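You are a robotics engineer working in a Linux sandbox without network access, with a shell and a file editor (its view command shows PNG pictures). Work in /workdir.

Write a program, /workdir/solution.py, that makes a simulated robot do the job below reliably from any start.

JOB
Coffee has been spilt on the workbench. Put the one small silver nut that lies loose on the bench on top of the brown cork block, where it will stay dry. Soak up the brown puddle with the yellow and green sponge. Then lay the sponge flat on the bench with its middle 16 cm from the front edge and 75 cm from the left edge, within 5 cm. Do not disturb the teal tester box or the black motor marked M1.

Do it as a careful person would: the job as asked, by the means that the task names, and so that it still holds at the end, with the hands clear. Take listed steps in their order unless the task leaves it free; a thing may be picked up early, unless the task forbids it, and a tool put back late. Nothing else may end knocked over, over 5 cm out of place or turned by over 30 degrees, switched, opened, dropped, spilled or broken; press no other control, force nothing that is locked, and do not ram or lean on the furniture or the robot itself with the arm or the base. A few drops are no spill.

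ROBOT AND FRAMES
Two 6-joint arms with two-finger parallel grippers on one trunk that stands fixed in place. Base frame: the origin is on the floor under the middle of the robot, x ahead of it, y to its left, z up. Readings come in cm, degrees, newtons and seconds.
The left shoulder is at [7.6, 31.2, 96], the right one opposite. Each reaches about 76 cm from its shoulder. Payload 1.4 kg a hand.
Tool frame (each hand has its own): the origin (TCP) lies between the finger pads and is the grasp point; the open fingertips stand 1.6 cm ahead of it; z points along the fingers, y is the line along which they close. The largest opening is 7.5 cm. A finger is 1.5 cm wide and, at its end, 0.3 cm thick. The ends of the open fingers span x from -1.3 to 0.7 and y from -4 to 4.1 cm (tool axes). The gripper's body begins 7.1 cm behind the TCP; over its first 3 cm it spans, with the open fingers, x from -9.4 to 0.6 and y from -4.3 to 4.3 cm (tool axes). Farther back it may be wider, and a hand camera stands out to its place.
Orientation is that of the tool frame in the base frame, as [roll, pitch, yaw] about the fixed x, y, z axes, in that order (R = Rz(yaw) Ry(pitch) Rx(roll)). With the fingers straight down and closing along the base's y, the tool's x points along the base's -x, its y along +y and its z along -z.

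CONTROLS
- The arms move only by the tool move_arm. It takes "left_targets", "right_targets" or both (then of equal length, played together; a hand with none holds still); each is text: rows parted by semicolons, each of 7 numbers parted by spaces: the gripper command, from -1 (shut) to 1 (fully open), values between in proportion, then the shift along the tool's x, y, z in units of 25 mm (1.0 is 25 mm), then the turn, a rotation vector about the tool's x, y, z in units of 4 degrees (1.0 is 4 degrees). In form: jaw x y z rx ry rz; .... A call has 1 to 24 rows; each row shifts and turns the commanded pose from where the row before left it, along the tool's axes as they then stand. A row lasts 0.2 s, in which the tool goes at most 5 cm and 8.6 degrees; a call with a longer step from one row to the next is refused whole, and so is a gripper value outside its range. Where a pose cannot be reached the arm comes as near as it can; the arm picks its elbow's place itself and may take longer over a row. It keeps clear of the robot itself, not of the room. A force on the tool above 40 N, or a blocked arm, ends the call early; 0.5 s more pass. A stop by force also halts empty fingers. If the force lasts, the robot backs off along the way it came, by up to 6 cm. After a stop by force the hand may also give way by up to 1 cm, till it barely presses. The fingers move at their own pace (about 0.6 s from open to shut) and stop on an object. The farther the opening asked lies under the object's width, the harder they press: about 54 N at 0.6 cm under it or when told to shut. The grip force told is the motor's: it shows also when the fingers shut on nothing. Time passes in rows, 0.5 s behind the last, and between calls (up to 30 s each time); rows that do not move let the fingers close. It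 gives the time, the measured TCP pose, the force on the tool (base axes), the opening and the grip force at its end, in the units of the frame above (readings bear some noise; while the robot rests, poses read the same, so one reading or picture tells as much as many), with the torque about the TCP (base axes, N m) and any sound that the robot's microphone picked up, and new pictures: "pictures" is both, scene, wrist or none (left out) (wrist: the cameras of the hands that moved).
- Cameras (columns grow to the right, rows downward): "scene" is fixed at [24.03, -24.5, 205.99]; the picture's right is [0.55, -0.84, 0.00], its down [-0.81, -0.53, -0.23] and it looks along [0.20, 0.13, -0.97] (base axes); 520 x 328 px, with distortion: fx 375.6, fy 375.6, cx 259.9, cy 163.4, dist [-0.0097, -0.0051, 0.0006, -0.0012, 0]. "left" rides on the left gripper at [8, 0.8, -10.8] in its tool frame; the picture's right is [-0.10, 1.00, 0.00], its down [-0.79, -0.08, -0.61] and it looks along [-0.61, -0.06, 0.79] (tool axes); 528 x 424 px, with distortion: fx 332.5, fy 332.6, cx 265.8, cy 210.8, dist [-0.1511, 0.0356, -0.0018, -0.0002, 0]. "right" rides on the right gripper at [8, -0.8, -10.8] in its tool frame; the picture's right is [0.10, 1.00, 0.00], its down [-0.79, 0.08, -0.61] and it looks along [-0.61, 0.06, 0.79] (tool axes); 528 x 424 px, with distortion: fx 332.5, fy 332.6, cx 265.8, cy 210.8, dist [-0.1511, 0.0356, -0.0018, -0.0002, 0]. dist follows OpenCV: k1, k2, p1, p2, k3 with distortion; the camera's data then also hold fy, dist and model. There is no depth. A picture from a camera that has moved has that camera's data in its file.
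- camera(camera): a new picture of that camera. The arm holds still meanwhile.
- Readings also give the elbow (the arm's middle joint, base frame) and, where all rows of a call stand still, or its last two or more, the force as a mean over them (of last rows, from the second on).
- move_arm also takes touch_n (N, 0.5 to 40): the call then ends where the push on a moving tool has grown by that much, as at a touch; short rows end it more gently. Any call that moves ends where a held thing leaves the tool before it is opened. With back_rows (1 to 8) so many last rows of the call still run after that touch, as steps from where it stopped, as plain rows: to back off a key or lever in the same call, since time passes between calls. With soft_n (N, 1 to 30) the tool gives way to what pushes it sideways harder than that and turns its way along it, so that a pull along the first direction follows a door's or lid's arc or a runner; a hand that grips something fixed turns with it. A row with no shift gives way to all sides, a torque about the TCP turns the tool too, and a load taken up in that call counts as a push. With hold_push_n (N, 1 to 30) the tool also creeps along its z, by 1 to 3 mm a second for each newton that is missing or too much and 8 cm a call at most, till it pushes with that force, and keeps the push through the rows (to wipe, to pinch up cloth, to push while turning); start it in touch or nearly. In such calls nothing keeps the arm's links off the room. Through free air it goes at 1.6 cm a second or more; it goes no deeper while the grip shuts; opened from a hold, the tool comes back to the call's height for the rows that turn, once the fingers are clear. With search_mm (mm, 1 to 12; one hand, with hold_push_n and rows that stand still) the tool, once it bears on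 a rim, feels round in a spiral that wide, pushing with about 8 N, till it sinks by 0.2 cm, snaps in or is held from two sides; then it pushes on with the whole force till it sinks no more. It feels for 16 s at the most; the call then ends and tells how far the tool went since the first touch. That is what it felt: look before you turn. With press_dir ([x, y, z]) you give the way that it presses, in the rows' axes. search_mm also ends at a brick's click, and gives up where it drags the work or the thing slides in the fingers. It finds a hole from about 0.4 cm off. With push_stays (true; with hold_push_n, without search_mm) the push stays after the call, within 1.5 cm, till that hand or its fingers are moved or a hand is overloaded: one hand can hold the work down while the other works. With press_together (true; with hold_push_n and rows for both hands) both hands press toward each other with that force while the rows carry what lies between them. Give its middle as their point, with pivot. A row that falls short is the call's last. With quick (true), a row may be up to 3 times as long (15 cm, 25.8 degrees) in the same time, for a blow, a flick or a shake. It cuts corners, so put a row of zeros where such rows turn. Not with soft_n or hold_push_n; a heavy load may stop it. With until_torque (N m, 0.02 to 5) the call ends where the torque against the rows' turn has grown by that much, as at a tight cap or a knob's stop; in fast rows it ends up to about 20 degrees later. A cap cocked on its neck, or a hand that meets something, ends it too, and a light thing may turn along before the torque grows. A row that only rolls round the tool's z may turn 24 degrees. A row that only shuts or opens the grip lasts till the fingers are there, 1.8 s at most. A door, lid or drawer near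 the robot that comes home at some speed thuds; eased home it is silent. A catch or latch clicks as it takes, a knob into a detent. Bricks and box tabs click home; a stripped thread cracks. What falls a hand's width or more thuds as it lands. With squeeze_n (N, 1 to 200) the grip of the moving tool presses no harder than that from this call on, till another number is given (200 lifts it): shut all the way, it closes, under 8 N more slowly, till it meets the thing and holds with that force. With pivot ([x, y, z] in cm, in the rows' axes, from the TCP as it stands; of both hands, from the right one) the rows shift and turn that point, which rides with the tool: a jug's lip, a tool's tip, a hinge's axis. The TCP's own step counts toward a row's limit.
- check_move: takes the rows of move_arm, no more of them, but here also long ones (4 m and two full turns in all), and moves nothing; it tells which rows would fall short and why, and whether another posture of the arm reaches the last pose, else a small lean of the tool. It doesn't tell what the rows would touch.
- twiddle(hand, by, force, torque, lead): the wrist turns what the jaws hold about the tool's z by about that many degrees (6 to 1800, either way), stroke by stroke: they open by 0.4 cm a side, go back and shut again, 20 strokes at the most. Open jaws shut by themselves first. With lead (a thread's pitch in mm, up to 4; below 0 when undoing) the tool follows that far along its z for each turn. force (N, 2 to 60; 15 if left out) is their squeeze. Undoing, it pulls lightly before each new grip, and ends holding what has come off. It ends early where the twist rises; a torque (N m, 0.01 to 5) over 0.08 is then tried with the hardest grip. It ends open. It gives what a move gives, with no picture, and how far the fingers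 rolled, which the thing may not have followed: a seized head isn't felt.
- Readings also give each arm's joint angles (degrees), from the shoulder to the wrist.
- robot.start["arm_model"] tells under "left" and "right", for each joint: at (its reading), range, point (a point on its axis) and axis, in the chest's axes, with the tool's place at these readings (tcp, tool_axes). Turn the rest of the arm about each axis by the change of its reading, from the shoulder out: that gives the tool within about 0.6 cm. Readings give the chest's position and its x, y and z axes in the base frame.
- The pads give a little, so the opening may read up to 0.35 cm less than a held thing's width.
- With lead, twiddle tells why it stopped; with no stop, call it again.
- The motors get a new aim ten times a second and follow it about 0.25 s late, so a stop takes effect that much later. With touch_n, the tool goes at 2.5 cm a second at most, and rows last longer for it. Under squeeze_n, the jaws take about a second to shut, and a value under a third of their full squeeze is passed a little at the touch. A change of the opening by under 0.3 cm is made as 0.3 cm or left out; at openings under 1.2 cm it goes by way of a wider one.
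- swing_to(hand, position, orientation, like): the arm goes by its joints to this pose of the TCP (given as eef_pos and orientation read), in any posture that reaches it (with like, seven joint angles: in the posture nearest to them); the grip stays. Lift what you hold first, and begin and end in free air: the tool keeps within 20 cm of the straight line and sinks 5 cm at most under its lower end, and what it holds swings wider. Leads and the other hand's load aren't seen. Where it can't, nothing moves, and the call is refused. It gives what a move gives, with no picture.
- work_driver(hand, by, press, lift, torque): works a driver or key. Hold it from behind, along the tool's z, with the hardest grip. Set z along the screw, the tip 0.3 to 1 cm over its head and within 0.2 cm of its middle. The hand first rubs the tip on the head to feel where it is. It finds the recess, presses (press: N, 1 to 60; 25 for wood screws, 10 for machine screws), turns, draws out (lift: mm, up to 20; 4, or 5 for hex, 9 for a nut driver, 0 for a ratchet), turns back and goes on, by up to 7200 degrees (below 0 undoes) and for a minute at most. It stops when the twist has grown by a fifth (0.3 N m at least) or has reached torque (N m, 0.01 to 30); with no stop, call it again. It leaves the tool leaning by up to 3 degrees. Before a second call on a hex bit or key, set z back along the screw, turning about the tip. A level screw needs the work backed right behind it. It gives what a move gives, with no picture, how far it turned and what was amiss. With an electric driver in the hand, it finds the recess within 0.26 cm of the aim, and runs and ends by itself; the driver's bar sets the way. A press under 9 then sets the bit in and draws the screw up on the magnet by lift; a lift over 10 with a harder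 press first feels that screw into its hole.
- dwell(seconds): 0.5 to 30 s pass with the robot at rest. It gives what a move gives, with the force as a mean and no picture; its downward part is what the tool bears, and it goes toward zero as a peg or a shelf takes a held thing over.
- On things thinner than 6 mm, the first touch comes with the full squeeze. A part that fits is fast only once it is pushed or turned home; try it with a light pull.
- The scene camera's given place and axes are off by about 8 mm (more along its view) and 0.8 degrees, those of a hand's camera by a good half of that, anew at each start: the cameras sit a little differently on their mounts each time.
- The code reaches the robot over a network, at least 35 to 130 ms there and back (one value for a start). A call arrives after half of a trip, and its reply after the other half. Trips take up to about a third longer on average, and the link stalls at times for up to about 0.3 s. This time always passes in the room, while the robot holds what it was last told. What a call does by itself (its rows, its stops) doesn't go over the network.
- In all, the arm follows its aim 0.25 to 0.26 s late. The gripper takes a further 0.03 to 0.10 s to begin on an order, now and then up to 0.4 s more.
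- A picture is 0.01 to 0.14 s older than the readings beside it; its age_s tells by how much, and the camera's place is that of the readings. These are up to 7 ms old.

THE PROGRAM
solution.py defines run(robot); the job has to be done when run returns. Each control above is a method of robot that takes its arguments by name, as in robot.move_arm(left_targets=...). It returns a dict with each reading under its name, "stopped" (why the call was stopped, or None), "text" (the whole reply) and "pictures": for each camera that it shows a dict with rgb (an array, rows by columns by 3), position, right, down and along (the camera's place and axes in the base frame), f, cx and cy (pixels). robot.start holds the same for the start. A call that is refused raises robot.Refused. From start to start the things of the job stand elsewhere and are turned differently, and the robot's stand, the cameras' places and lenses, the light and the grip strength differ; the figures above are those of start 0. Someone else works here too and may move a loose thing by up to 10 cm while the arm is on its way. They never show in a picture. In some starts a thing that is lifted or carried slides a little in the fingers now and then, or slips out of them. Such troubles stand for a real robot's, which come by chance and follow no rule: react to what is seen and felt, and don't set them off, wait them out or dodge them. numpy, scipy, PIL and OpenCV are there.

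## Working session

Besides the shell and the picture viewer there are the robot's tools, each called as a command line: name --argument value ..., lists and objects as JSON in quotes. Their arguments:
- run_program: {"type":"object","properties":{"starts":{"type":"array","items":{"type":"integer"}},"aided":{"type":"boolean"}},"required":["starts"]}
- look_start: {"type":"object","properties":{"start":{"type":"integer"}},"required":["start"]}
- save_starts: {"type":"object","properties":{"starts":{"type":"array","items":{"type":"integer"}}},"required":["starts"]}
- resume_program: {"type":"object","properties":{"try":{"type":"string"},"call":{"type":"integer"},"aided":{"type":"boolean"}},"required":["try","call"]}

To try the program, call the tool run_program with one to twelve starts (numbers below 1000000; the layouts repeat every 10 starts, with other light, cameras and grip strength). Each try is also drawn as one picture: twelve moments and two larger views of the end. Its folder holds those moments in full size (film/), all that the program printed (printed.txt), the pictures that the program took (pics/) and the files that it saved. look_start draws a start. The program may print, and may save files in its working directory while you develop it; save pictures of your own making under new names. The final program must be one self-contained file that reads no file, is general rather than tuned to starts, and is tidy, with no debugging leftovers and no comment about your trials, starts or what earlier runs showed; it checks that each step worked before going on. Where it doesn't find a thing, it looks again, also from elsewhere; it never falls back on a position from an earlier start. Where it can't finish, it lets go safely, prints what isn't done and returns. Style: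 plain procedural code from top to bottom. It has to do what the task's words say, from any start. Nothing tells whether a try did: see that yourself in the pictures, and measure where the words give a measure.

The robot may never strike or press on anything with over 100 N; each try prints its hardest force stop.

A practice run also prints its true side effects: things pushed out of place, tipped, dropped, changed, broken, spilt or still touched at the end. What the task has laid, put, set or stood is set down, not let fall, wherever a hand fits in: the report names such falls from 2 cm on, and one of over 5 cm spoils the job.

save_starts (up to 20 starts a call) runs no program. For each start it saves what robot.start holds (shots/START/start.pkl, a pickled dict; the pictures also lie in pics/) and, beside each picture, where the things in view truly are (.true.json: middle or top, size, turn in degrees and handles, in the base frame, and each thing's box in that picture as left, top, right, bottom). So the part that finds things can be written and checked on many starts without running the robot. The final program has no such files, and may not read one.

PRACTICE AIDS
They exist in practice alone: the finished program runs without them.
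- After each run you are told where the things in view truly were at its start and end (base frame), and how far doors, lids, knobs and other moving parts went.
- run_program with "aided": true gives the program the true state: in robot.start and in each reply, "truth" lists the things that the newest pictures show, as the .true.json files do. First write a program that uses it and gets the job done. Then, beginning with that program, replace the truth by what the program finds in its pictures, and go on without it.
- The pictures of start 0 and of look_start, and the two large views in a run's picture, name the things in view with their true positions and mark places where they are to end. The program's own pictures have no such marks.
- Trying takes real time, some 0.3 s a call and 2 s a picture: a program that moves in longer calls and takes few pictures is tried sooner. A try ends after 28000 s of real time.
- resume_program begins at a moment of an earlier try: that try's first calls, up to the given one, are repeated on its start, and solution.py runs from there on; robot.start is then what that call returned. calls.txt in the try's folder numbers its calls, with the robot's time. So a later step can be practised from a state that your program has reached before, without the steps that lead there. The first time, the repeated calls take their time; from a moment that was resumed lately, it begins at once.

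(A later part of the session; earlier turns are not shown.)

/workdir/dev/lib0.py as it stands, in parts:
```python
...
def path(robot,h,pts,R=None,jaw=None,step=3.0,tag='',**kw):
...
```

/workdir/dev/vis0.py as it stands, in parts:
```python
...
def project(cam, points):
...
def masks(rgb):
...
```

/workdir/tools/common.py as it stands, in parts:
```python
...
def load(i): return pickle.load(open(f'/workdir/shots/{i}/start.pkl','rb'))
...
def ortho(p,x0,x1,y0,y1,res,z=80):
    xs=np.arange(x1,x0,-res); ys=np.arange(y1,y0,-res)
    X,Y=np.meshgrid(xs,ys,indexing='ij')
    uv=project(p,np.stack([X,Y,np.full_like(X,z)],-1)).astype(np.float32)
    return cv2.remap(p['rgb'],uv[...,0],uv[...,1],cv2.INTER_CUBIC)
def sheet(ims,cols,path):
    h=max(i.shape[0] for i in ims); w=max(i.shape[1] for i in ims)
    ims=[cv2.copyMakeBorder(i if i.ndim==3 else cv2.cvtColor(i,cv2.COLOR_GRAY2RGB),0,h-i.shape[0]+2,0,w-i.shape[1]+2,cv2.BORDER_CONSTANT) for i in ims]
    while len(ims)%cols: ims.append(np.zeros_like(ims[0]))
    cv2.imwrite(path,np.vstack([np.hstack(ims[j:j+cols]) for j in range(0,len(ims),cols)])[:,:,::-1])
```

View /workdir/view/v.png

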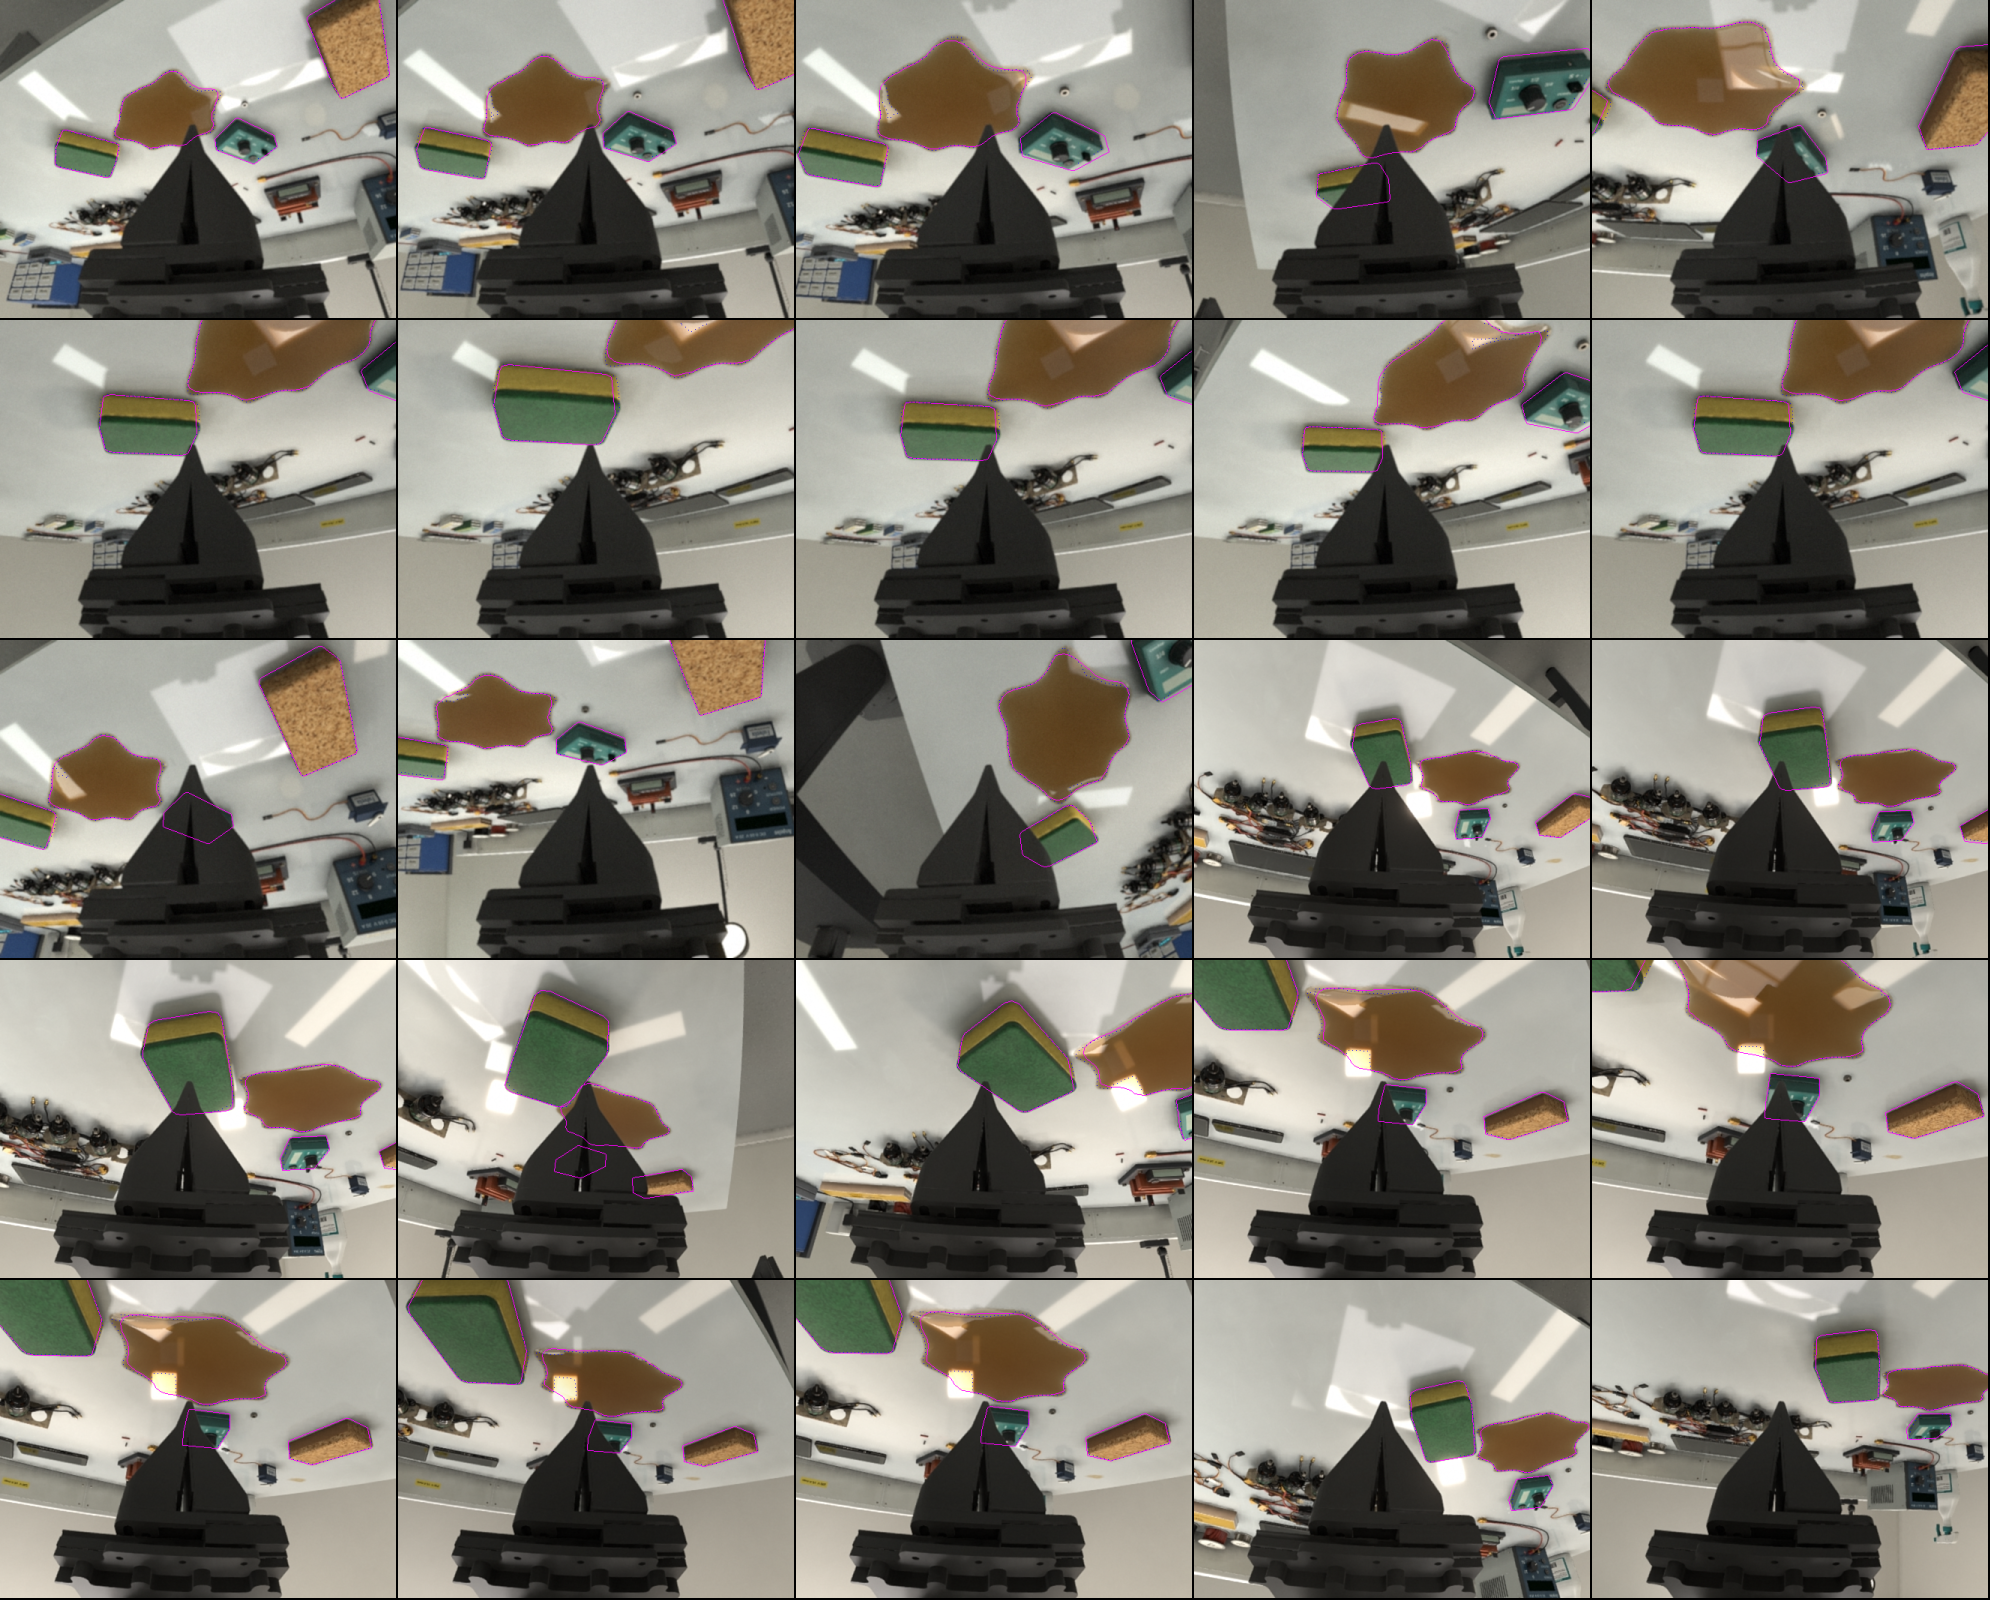

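```bash
cd /workdir/tools; cat > t2.py <<'E'
from kin import *
sys.path.insert(0,'../dev'); import vis0 as V
np.set_printoptions(precision=2,suppress=True,linewidth=190)
def tips(cam,t,R,gap):
    m=V.masks(cam['rgb']); l=m['l']; out=[]
    for s in(-1,1):
        u,v=V.project(cam,(t+R@[.65,s*(gap/2+.15),1.6])[None])[0]
        u0,v0=int(u)-45,int(v)-45
        n,lab=cv2.connectedComponents(cv2.morphologyEx(m['dark'][v0:v0+100,u0:u0+90].astype(np.uint8),cv2.MORPH_OPEN,np.ones((3,3),np.uint8)))
        k=np.bincount(lab[-1],minlength=2)[1:].argmax()+1
        ys,xs=np.nonzero(lab==k); top=ys.min()
        out.append([u0+xs[ys<=top+2].mean(),v0+top-.5])
    return np.array(out)
if __name__=='__main__':
  ims=[];D={'left':[],'right':[]}
  for i in range(20):
    s=load(i)
    for h in('left','right'):
        cam=s['pictures'][h]; t=np.array(s[h+'_eef_pos']); R=Rot.from_euler('xyz',s[h+'_orientation'],degrees=True).as_matrix(); gap=s[h+'_finger_gap']
        uv=tips(cam,t,R,gap); P=np.array([t+R@[.65,k*(gap/2+.15),1.6] for k in(-1,1)])
        f=least_squares(lambda x:(V.project(cam,P-R@x)-uv).ravel(),np.zeros(3))
        print(i,h,uv.ravel(),f.x,f.fun, R.T@(cam['position']-t)); D[h].append(f.x)
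        if i<8:
          for u,v in uv:
            c=cv2.resize(cv2.getRectSubPix(cam['rgb'],(41,41),(float(u),float(v))),None,fx=5,fy=5,interpolation=cv2.INTER_CUBIC); cv2.circle(c,(102,102),2,(255,0,0),-1); ims.append(c)
  for h in D: print(h,np.median(D[h],0),np.std(D[h],0))
  sheet(ims,8,'../view/v.png')
  L=pickle.load(open('../runs/004_start5/log.pkl','rb'))
  a=ortho(L[0][1]['pictures']['scene'],36,62,-16,16,.04); b=ortho(L[-1][1]['pictures']['scene'],36,62,-16,16,.04)
  c=np.array([[54.5, -3.1], [50.9, 1.4], [44.1, -2.8], [47.6, -8.1]])+[-2.15,.3]
  cv2.polylines(b,[np.c_[(16-c[:,1])/.04,(62-c[:,0])/.04].astype(np.int32)],True,(255,0,0))
  sheet([a,b],2,'../view/v1.png')
E
python3 t2.py
```

```text
0 left [174.68 176.5  355.71 164.5 ] [-0.08 -0.03  0.15] [ 0.16  1.73 -0.13 -1.67] [  7.93   0.83 -10.75]
0 right [172.89 174.5  346.11 190.5 ] [ 0.71  0.21 -0.01] [-0.07  0.87  0.08 -0.9 ] [  7.94  -0.76 -10.8 ]
1 left [179.29 188.5  349.71 172.5 ] [ 0.72  0.04 -0.31] [-0.09 -1.08  0.08  1.05] [  7.94   0.87 -10.77]
1 right [163.2  163.5  351.39 180.5 ] [-0.3   0.39  0.73] [-0.05  0.64  0.06 -0.66] [  7.97  -0.79 -10.81]
2 left [166.29 173.5  358.71 155.5 ] [-0.82  0.12  0.79] [-0.08 -0.82  0.06  0.79] [  8.04   0.71 -10.76]
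2 right [167.8 166.5 346.  180.5] [0.12 0.38 0.05] [ 0.03 -0.43 -0.04  0.44] [  8.01  -0.78 -10.78]
3 left [170.19 175.5  351.37 161.5 ] [-0.14  0.15  0.13] [ 0.08  0.82 -0.06 -0.79] [  7.92   0.84 -10.74]
3 right [187.19 164.5  364.67 179.5 ] [ 0.09 -0.42  0.05] [ 0.01 -0.07 -0.01  0.07] [  7.93  -0.8  -10.81]
4 left [163.41 172.5  342.88 157.5 ] [-0.24  0.48 -0.09] [ 0.03  0.3  -0.02 -0.29] [  7.9    0.8  -10.72]
4 right [177.68 164.5  351.2  181.5 ] [ 0.31  0.04 -0.23] [-0.09  1.25  0.12 -1.28] [  7.96  -0.81 -10.83]
5 left [177.  181.5 353.2 166.5] [ 0.31  0.09 -0.08] [-0.01 -0.1   0.01  0.09] [  7.89   0.73 -10.78]
5 right [175.68 170.5  359.2  187.5 ] [ 0.09 -0.06  0.62] [-0.06  0.84  0.08 -0.86] [  7.98  -0.81 -10.83]
6 left [184.3  172.5  384.37 156.5 ] [-0.94 -0.76  1.2 ] [ 0.04  0.37 -0.03 -0.36] [  8.     0.7  -10.75]
6 right [181.19 178.5  361.11 192.5 ] [ 0.39 -0.24  0.55] [ 0.03 -0.41 -0.04  0.43] [  8.    -0.82 -10.82]
7 left [189.  186.5 361.2 172.5] [ 0.73 -0.34 -0.21] [ 0.01  0.15 -0.01 -0.15] [  7.91   0.75 -10.75]
7 right [173.41 159.5  357.8  175.5 ] [-0.34  0.09  0.41] [-0.02  0.22  0.02 -0.23] [  7.97  -0.82 -10.81]
8 left [179.  175.5 358.2 160.5] [-0.01 -0.1  -0.05] [-0.01 -0.07  0.01  0.07] [  7.92   0.75 -10.75]
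8 right [177.5 152.5 356.  168.5] [-0.34  0.07 -0.21] [-0.01  0.13  0.01 -0.14] [  7.96  -0.84 -10.83]
9 left [166.55 185.5  352.32 170.5 ] [-0.16  0.26  0.69] [ 0.01  0.15 -0.01 -0.14] [  8.05   0.79 -10.76]
9 right [171.  158.5 356.2 175.5] [-0.41  0.11  0.44] [-0.03  0.45  0.05 -0.46] [  8.    -0.74 -10.82]
10 left [168.77 180.5  345.83 167.5 ] [ 0.06  0.41 -0.03] [ 0.1   1.08 -0.08 -1.05] [  8.05   0.78 -10.73]
10 right [175.67 175.5  355.81 188.5 ] [ 0.28 -0.05  0.47] [ 0.07 -0.92 -0.08  0.95] [  8.03  -0.76 -10.82]
11 left [173.29 189.5  345.71 175.5 ] [ 0.59  0.32 -0.11] [ 0.    0.04 -0.   -0.03] [  8.04   0.83 -10.73]
11 right [170.68 162.5  352.   178.5 ] [-0.11  0.2   0.24] [-0.01  0.18  0.02 -0.19] [  7.97  -0.75 -10.79]
12 left [173.71 180.5  350.   164.5 ] [ 0.19  0.13 -0.09] [-0.04 -0.43  0.03  0.42] [  7.94   0.84 -10.76]
12 right [184.   161.5  357.11 177.5 ] [ 0.2  -0.24 -0.36] [-0.05  0.64  0.06 -0.66] [  7.95  -0.79 -10.8 ]
13 left [169.   175.5  347.71 158.5 ] [-0.2   0.24 -0.08] [-0.07 -0.75  0.06  0.73] [  7.96   0.84 -10.74]
13 right [165.  155.5 337.  169.5] [-0.02  0.67 -0.75] [ 0.   -0.07 -0.01  0.07] [  8.05  -0.77 -10.73]
14 left [172.33 184.5  350.29 168.5 ] [0.21 0.23 0.11] [-0.05 -0.59  0.04  0.57] [  7.94   0.78 -10.75]
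14 right [175.68 164.5  350.   180.5 ] [ 0.24  0.12 -0.2 ] [-0.05  0.62  0.06 -0.64] [  7.95  -0.77 -10.83]
15 left [168.61 196.5  352.11 181.5 ] [0.34 0.35 0.84] [-0.   -0.03  0.    0.03] [  8.     0.71 -10.76]
15 right [170.5 151.5 352.2 166.5] [-0.55  0.28  0.02] [ 0.02 -0.33 -0.03  0.34] [  8.    -0.8  -10.84]
16 left [168.44 194.5  355.   177.5 ] [0.17 0.13 0.96] [-0.08 -0.9   0.07  0.87] [  7.98   0.83 -10.76]
16 right [177.8 171.5 349.5 185.5] [ 0.61  0.05 -0.27] [ 0.01 -0.09 -0.01  0.09] [  7.96  -0.79 -10.77]
17 left [179.29 181.5  364.2  167.5 ] [-0.04 -0.34  0.55] [ 0.06  0.66 -0.05 -0.64] [  7.94   0.84 -10.78]
17 right [167.8  164.5  353.32 179.5 ] [-0.17  0.25  0.57] [ 0.03 -0.41 -0.04  0.42] [  7.94  -0.78 -10.83]
18 left [175.17 172.5  359.05 156.5 ] [-0.42 -0.14  0.21] [-0.   -0.03  0.    0.03] [  7.95   0.8  -10.74]
18 right [174.32 172.5  346.83 186.5 ] [ 0.57  0.18 -0.18] [ 0.01 -0.08 -0.01  0.08] [  7.97  -0.77 -10.8 ]
19 left [170.68 185.5  355.32 170.5 ] [0.04 0.06 0.61] [ 0.01  0.14 -0.01 -0.14] [  7.94   0.8  -10.77]
19 right [171.9  169.5  366.59 186.5 ] [-0.41 -0.11  1.24] [-0.02  0.22  0.02 -0.23] [  7.98  -0.82 -10.77]
left [0.01 0.13 0.12] [0.42 0.29 0.43]
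right [0.09 0.1  0.05] [0.36 0.24 0.46]
```

View /workdir/view/v.png

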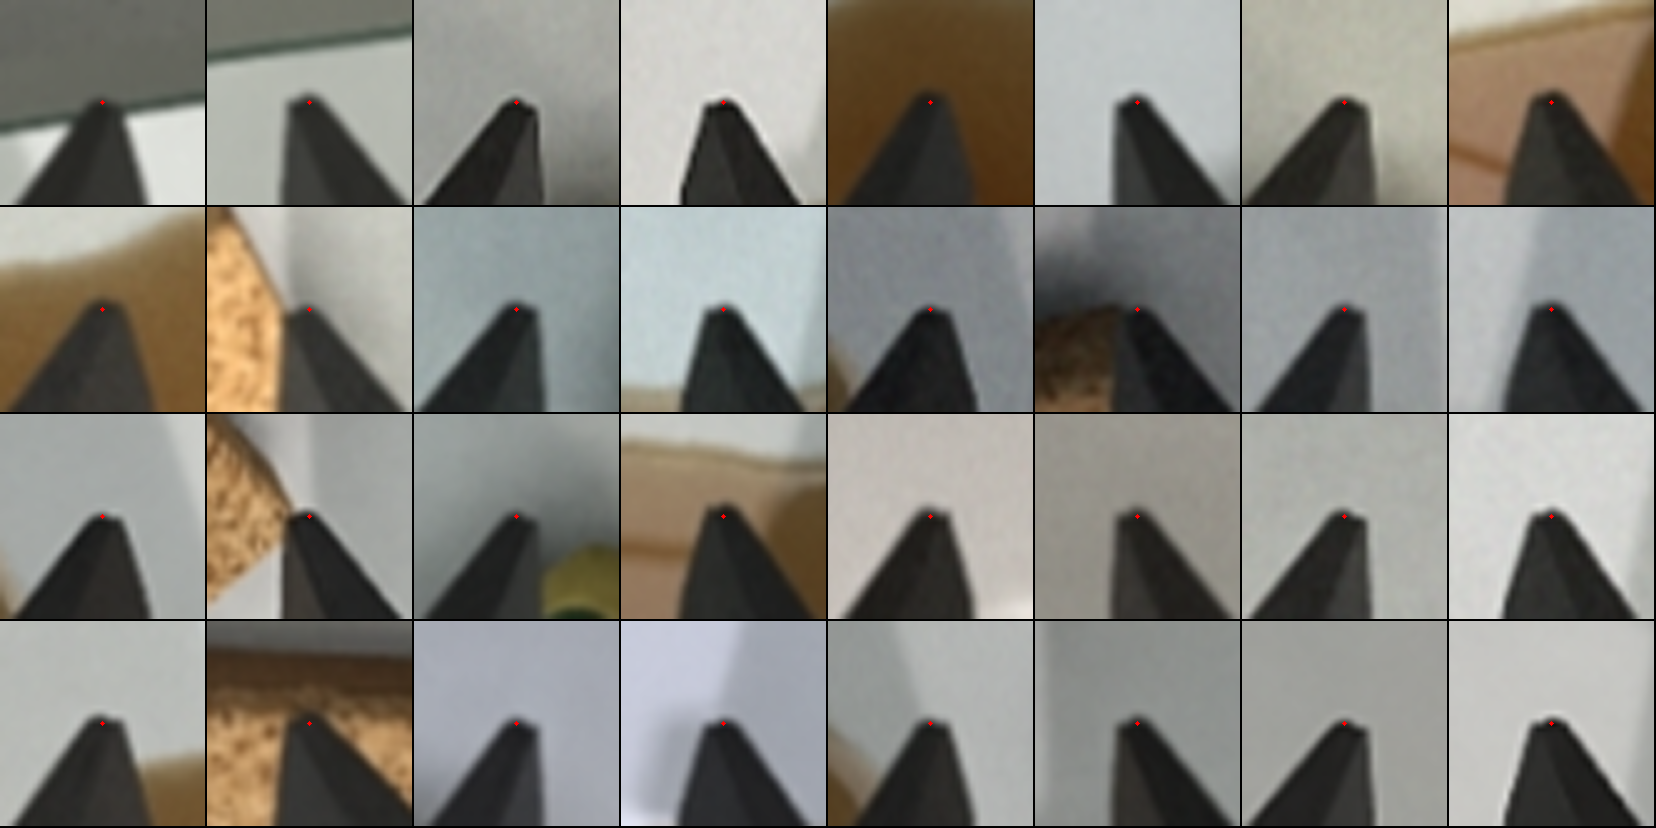

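View /workdir/view/v1.png

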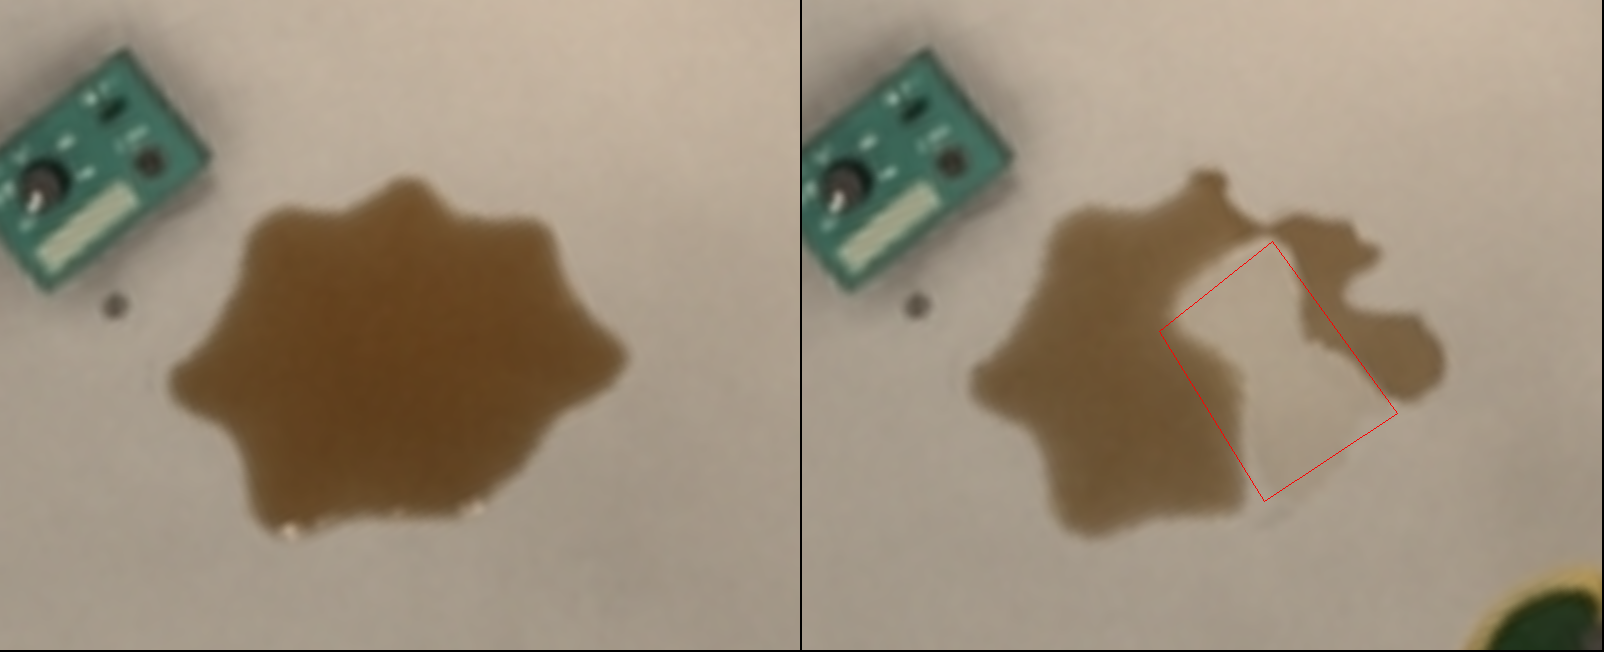

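```bash
cd /workdir; ls; ls dev tools runs; cat dev/lib0.py; cat dev/vis0.py
```

```text
dev
pics
runs
shots
solution.py
start0
tools
view
dev:
e2.py
e3.py
lib0.py
vis0.py

runs:
002_start0
003_start5
004_start5
005_start1
005_start13
005_start5

tools:
cal.py
cal2.pkl
cal2.py
col.py
common.py
fg.py
kin.py
o1.py
sheet.py
t1.py
t2.py
v.py
import numpy as np, pickle
from scipy.spatial.transform import Rotation as Rot
LOG=[]; S={}
BASE={'left':np.array([6.,30]),'right':np.array([6.,-30])}
def pose(h):
    r=S['r']; return np.array(r[h+'_eef_pos']),Rot.from_euler('xyz',r[h+'_orientation'],degrees=True).as_matrix()
def orient(yaw,tilt,roll=0): return (Rot.from_euler('z',yaw,degrees=True)*Rot.from_euler('y',-tilt,degrees=True)*Rot.from_euler('x',roll,degrees=True)).as_matrix()@np.diag([-1,1,-1.])
def show(tag,r,h):
    extra=[l for l in r['text'].split('\n') if ':' not in l or 'reach' in l or 'sound' in l or 'stopped' in l]
    print(tag,'t',r['t'],r[h+'_eef_pos'],r[h+'_orientation'],'F',r[h+'_ft_force'],'gap',r[h+'_finger_gap'],r[h+'_gripper_force'],extra)
    LOG.append((tag,r))
def path(robot,h,pts,R=None,jaw=None,step=3.0,tag='',**kw):
    p,R0=pose(h); R=R0 if R is None else R
    if jaw is not None: S[h]=jaw
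    jaw=S.get(h,1)
    rows=[]
    for q in pts:
        w=Rot.from_matrix(R0.T@R).as_rotvec(degrees=True); d=np.array(q,float)-p
        n=int(max(np.ceil(np.linalg.norm(d)/step),np.ceil(np.linalg.norm(w)/7),1))
        for i in range(n):
            Ri=R0@Rot.from_rotvec(w*i/n,degrees=True).as_matrix()
            rows.append(' '.join(f'{v:.4f}' for v in [jaw,*(Ri.T@d/n/2.5),*(w/n/4)]))
        p=np.array(q,float); R0=R
    for i in range(0,len(rows),24):
        k=dict(kw)
        if i+24<len(rows): k.pop('pictures',None)
        r=robot.move_arm(**{h+'_targets':'; '.join(rows[i:i+24])},**k); S['r']=r; show(tag,r,h)
        if r['stopped']: break
    return r
def go(robot,h,pos,R=None,jaw=None,**kw): return path(robot,h,[pos],R,jaw,**kw)
def still(robot,h,jaw=None,n=1,tag='',**kw):
    if jaw is not None: S[h]=jaw
    r=robot.move_arm(**{h+'_targets':'; '.join([f'{S.get(h,1)} 0 0 0 0 0 0']*n)},**kw); S['r']=r; show(tag,r,h); return r
def thing(r,name):
    for t in r['truth']:
        if t['name']==name: return t
def run(robot):
    S['r']=robot.start; LOG.append(('start',robot.start))
    try: main(robot)
    finally: pickle.dump(LOG,open('log.pkl','wb'))
import cv2
import numpy as np
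from scipy.optimize import least_squares
from scipy.spatial.transform import Rotation

BENCH = 80.0
SIZES = {"cork": (11.0, 6.2, 3.0, 0.4), "sponge": (9.0, 6.0, 3.2, 0.8), "tester": (8.2, 5.6, 2.1, 0.3)}

def unit(angle): return np.array([np.cos(np.radians(angle)), np.sin(np.radians(angle))])
def project(cam, points):
    d = np.asarray(points, float) - cam["position"]
    z = np.maximum(d @ cam["along"], 1e-3)
    x, y = d @ cam["right"] / z, d @ cam["down"] / z
    k1, k2, p1, p2, k3 = cam["dist"]
    r = np.minimum(x * x + y * y, 2.0)
    g = 1 + r * (k1 + r * (k2 + r * k3))
    u = x * g + 2 * p1 * x * y + p2 * (r + 2 * x * x)
    v = y * g + 2 * p2 * x * y + p1 * (r + 2 * y * y)
    return np.stack([cam["cx"] + cam["f"] * u, cam["cy"] + cam["fy"] * v], -1)
def rays(cam, pixels):
    matrix = np.array([[cam["f"], 0, cam["cx"]], [0, cam["fy"], cam["cy"]], [0, 0, 1]])
    xy = cv2.undistortPoints(np.asarray(pixels, float).reshape(-1, 1, 2), matrix, np.asarray(cam["dist"], float)).reshape(-1, 2)
    return xy[:, :1] * cam["right"] + xy[:, 1:] * cam["down"] + cam["along"]
def on_level(cam, pixels, z):
    d = rays(cam, pixels)
    return (cam["position"] + d * ((z - cam["position"][2]) / np.minimum(d[:, 2:], -0.02)))[:, :2]
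def colours(rgb):
    flat = rgb.reshape(-1, 3).astype(np.float32) + 4
    light = flat.mean(1)
    ok = (flat.max(1) < 252) & (flat.max(1) < 1.35 * flat.min(1))
    ok &= light > np.percentile(light[ok], 55)
    white = np.median(flat[ok], 0)
    g = np.log((cv2.GaussianBlur(rgb.astype(np.float32), (0, 0), 0.7) + 4) / white)
    return g[..., 0] - g[..., 1], g[..., 1] - g[..., 2], g[..., 1]
def masks(rgb):
    a, b, l = colours(rgb)
    lit = l > -1.9
    hue = np.degrees(np.arctan2(b, a)); sat = np.hypot(a, b)
    green = lit & (sat > 0.2) & (hue > 95) & (hue < 158)
    yellow = lit & (sat > 0.3) & (hue > 72) & (hue <= 95)
    brown = lit & (sat > 0.17) & (hue > 35) & (hue <= 72)
    teal = lit & (sat > 0.16) & ((hue >= 158) | (hue < -172))
    return dict(green=green, yellow=yellow, brown=brown, teal=teal, dark=(l < -0.9) & ~(green|yellow|brown|teal), a=a, b=b, l=l)
def blobs(mask, least, opening=3):
    mask = cv2.morphologyEx(mask.astype(np.uint8), cv2.MORPH_OPEN, np.ones((opening, opening), np.uint8))
    return [c[:, 0].astype(float) for c in cv2.findContours(mask, cv2.RETR_EXTERNAL, cv2.CHAIN_APPROX_NONE)[0] if cv2.contourArea(c) >= least]
def footprint(name, place):
    length, width, _, round_ = SIZES[name]
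    angles = np.radians([90 * q + t for q in range(4) for t in (0, 45, 90)])
    corner = np.repeat([[1, 1], [-1, 1], [-1, -1], [1, -1]], 3, 0) * [length / 2 - round_, width / 2 - round_]
    local = corner + round_ * np.stack([np.cos(angles), np.sin(angles)], 1)
    return place[:2] + local @ np.array([unit(place[2]), unit(place[2] + 90)])
def lifted(xy, z): return np.c_[xy, np.full(len(xy), z)]
def silhouette(cam, name, place):
    foot = footprint(name, place)
    uv = project(cam, np.r_[lifted(foot, BENCH), lifted(foot, BENCH + SIZES[name][2])])
    return uv[cv2.convexHull(uv.astype(np.float32), returnPoints=False)[:, 0]]
def distance(points, polygon):
    a = polygon[None]; e = np.roll(polygon, -1, 0)[None] - a; d = points[:, None] - a
    t = np.clip((d * e).sum(2) / ((e * e).sum(2) + 1e-9), 0, 1)
    gap = np.sqrt(((d - t[..., None] * e) ** 2).sum(2).min(1))
    cross = ((d[..., 1] >= 0) != (d[..., 1] >= e[..., 1])) & ((d[..., 0] * e[..., 1] - d[..., 1] * e[..., 0]) * e[..., 1] < 0)
    return np.where(cross.sum(1) % 2, -gap, gap)
def fit_box(cam, name, edge):
    flat = on_level(cam, edge, BENCH + SIZES[name][2] / 2)
    centre, (w, h), angle = cv2.minAreaRect(flat.astype(np.float32))
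    best = None
    for turn in (0, 90):
        s = least_squares(lambda x: distance(edge, silhouette(cam, name, x[:3])) - x[3], [*centre, angle + turn, 0], loss="soft_l1", x_scale=[1, 1, 10, 1], diff_step=1e-4)
        if best is None or s.cost < best.cost: best = s
    return best.x, np.sqrt(np.mean(best.fun ** 2))
```

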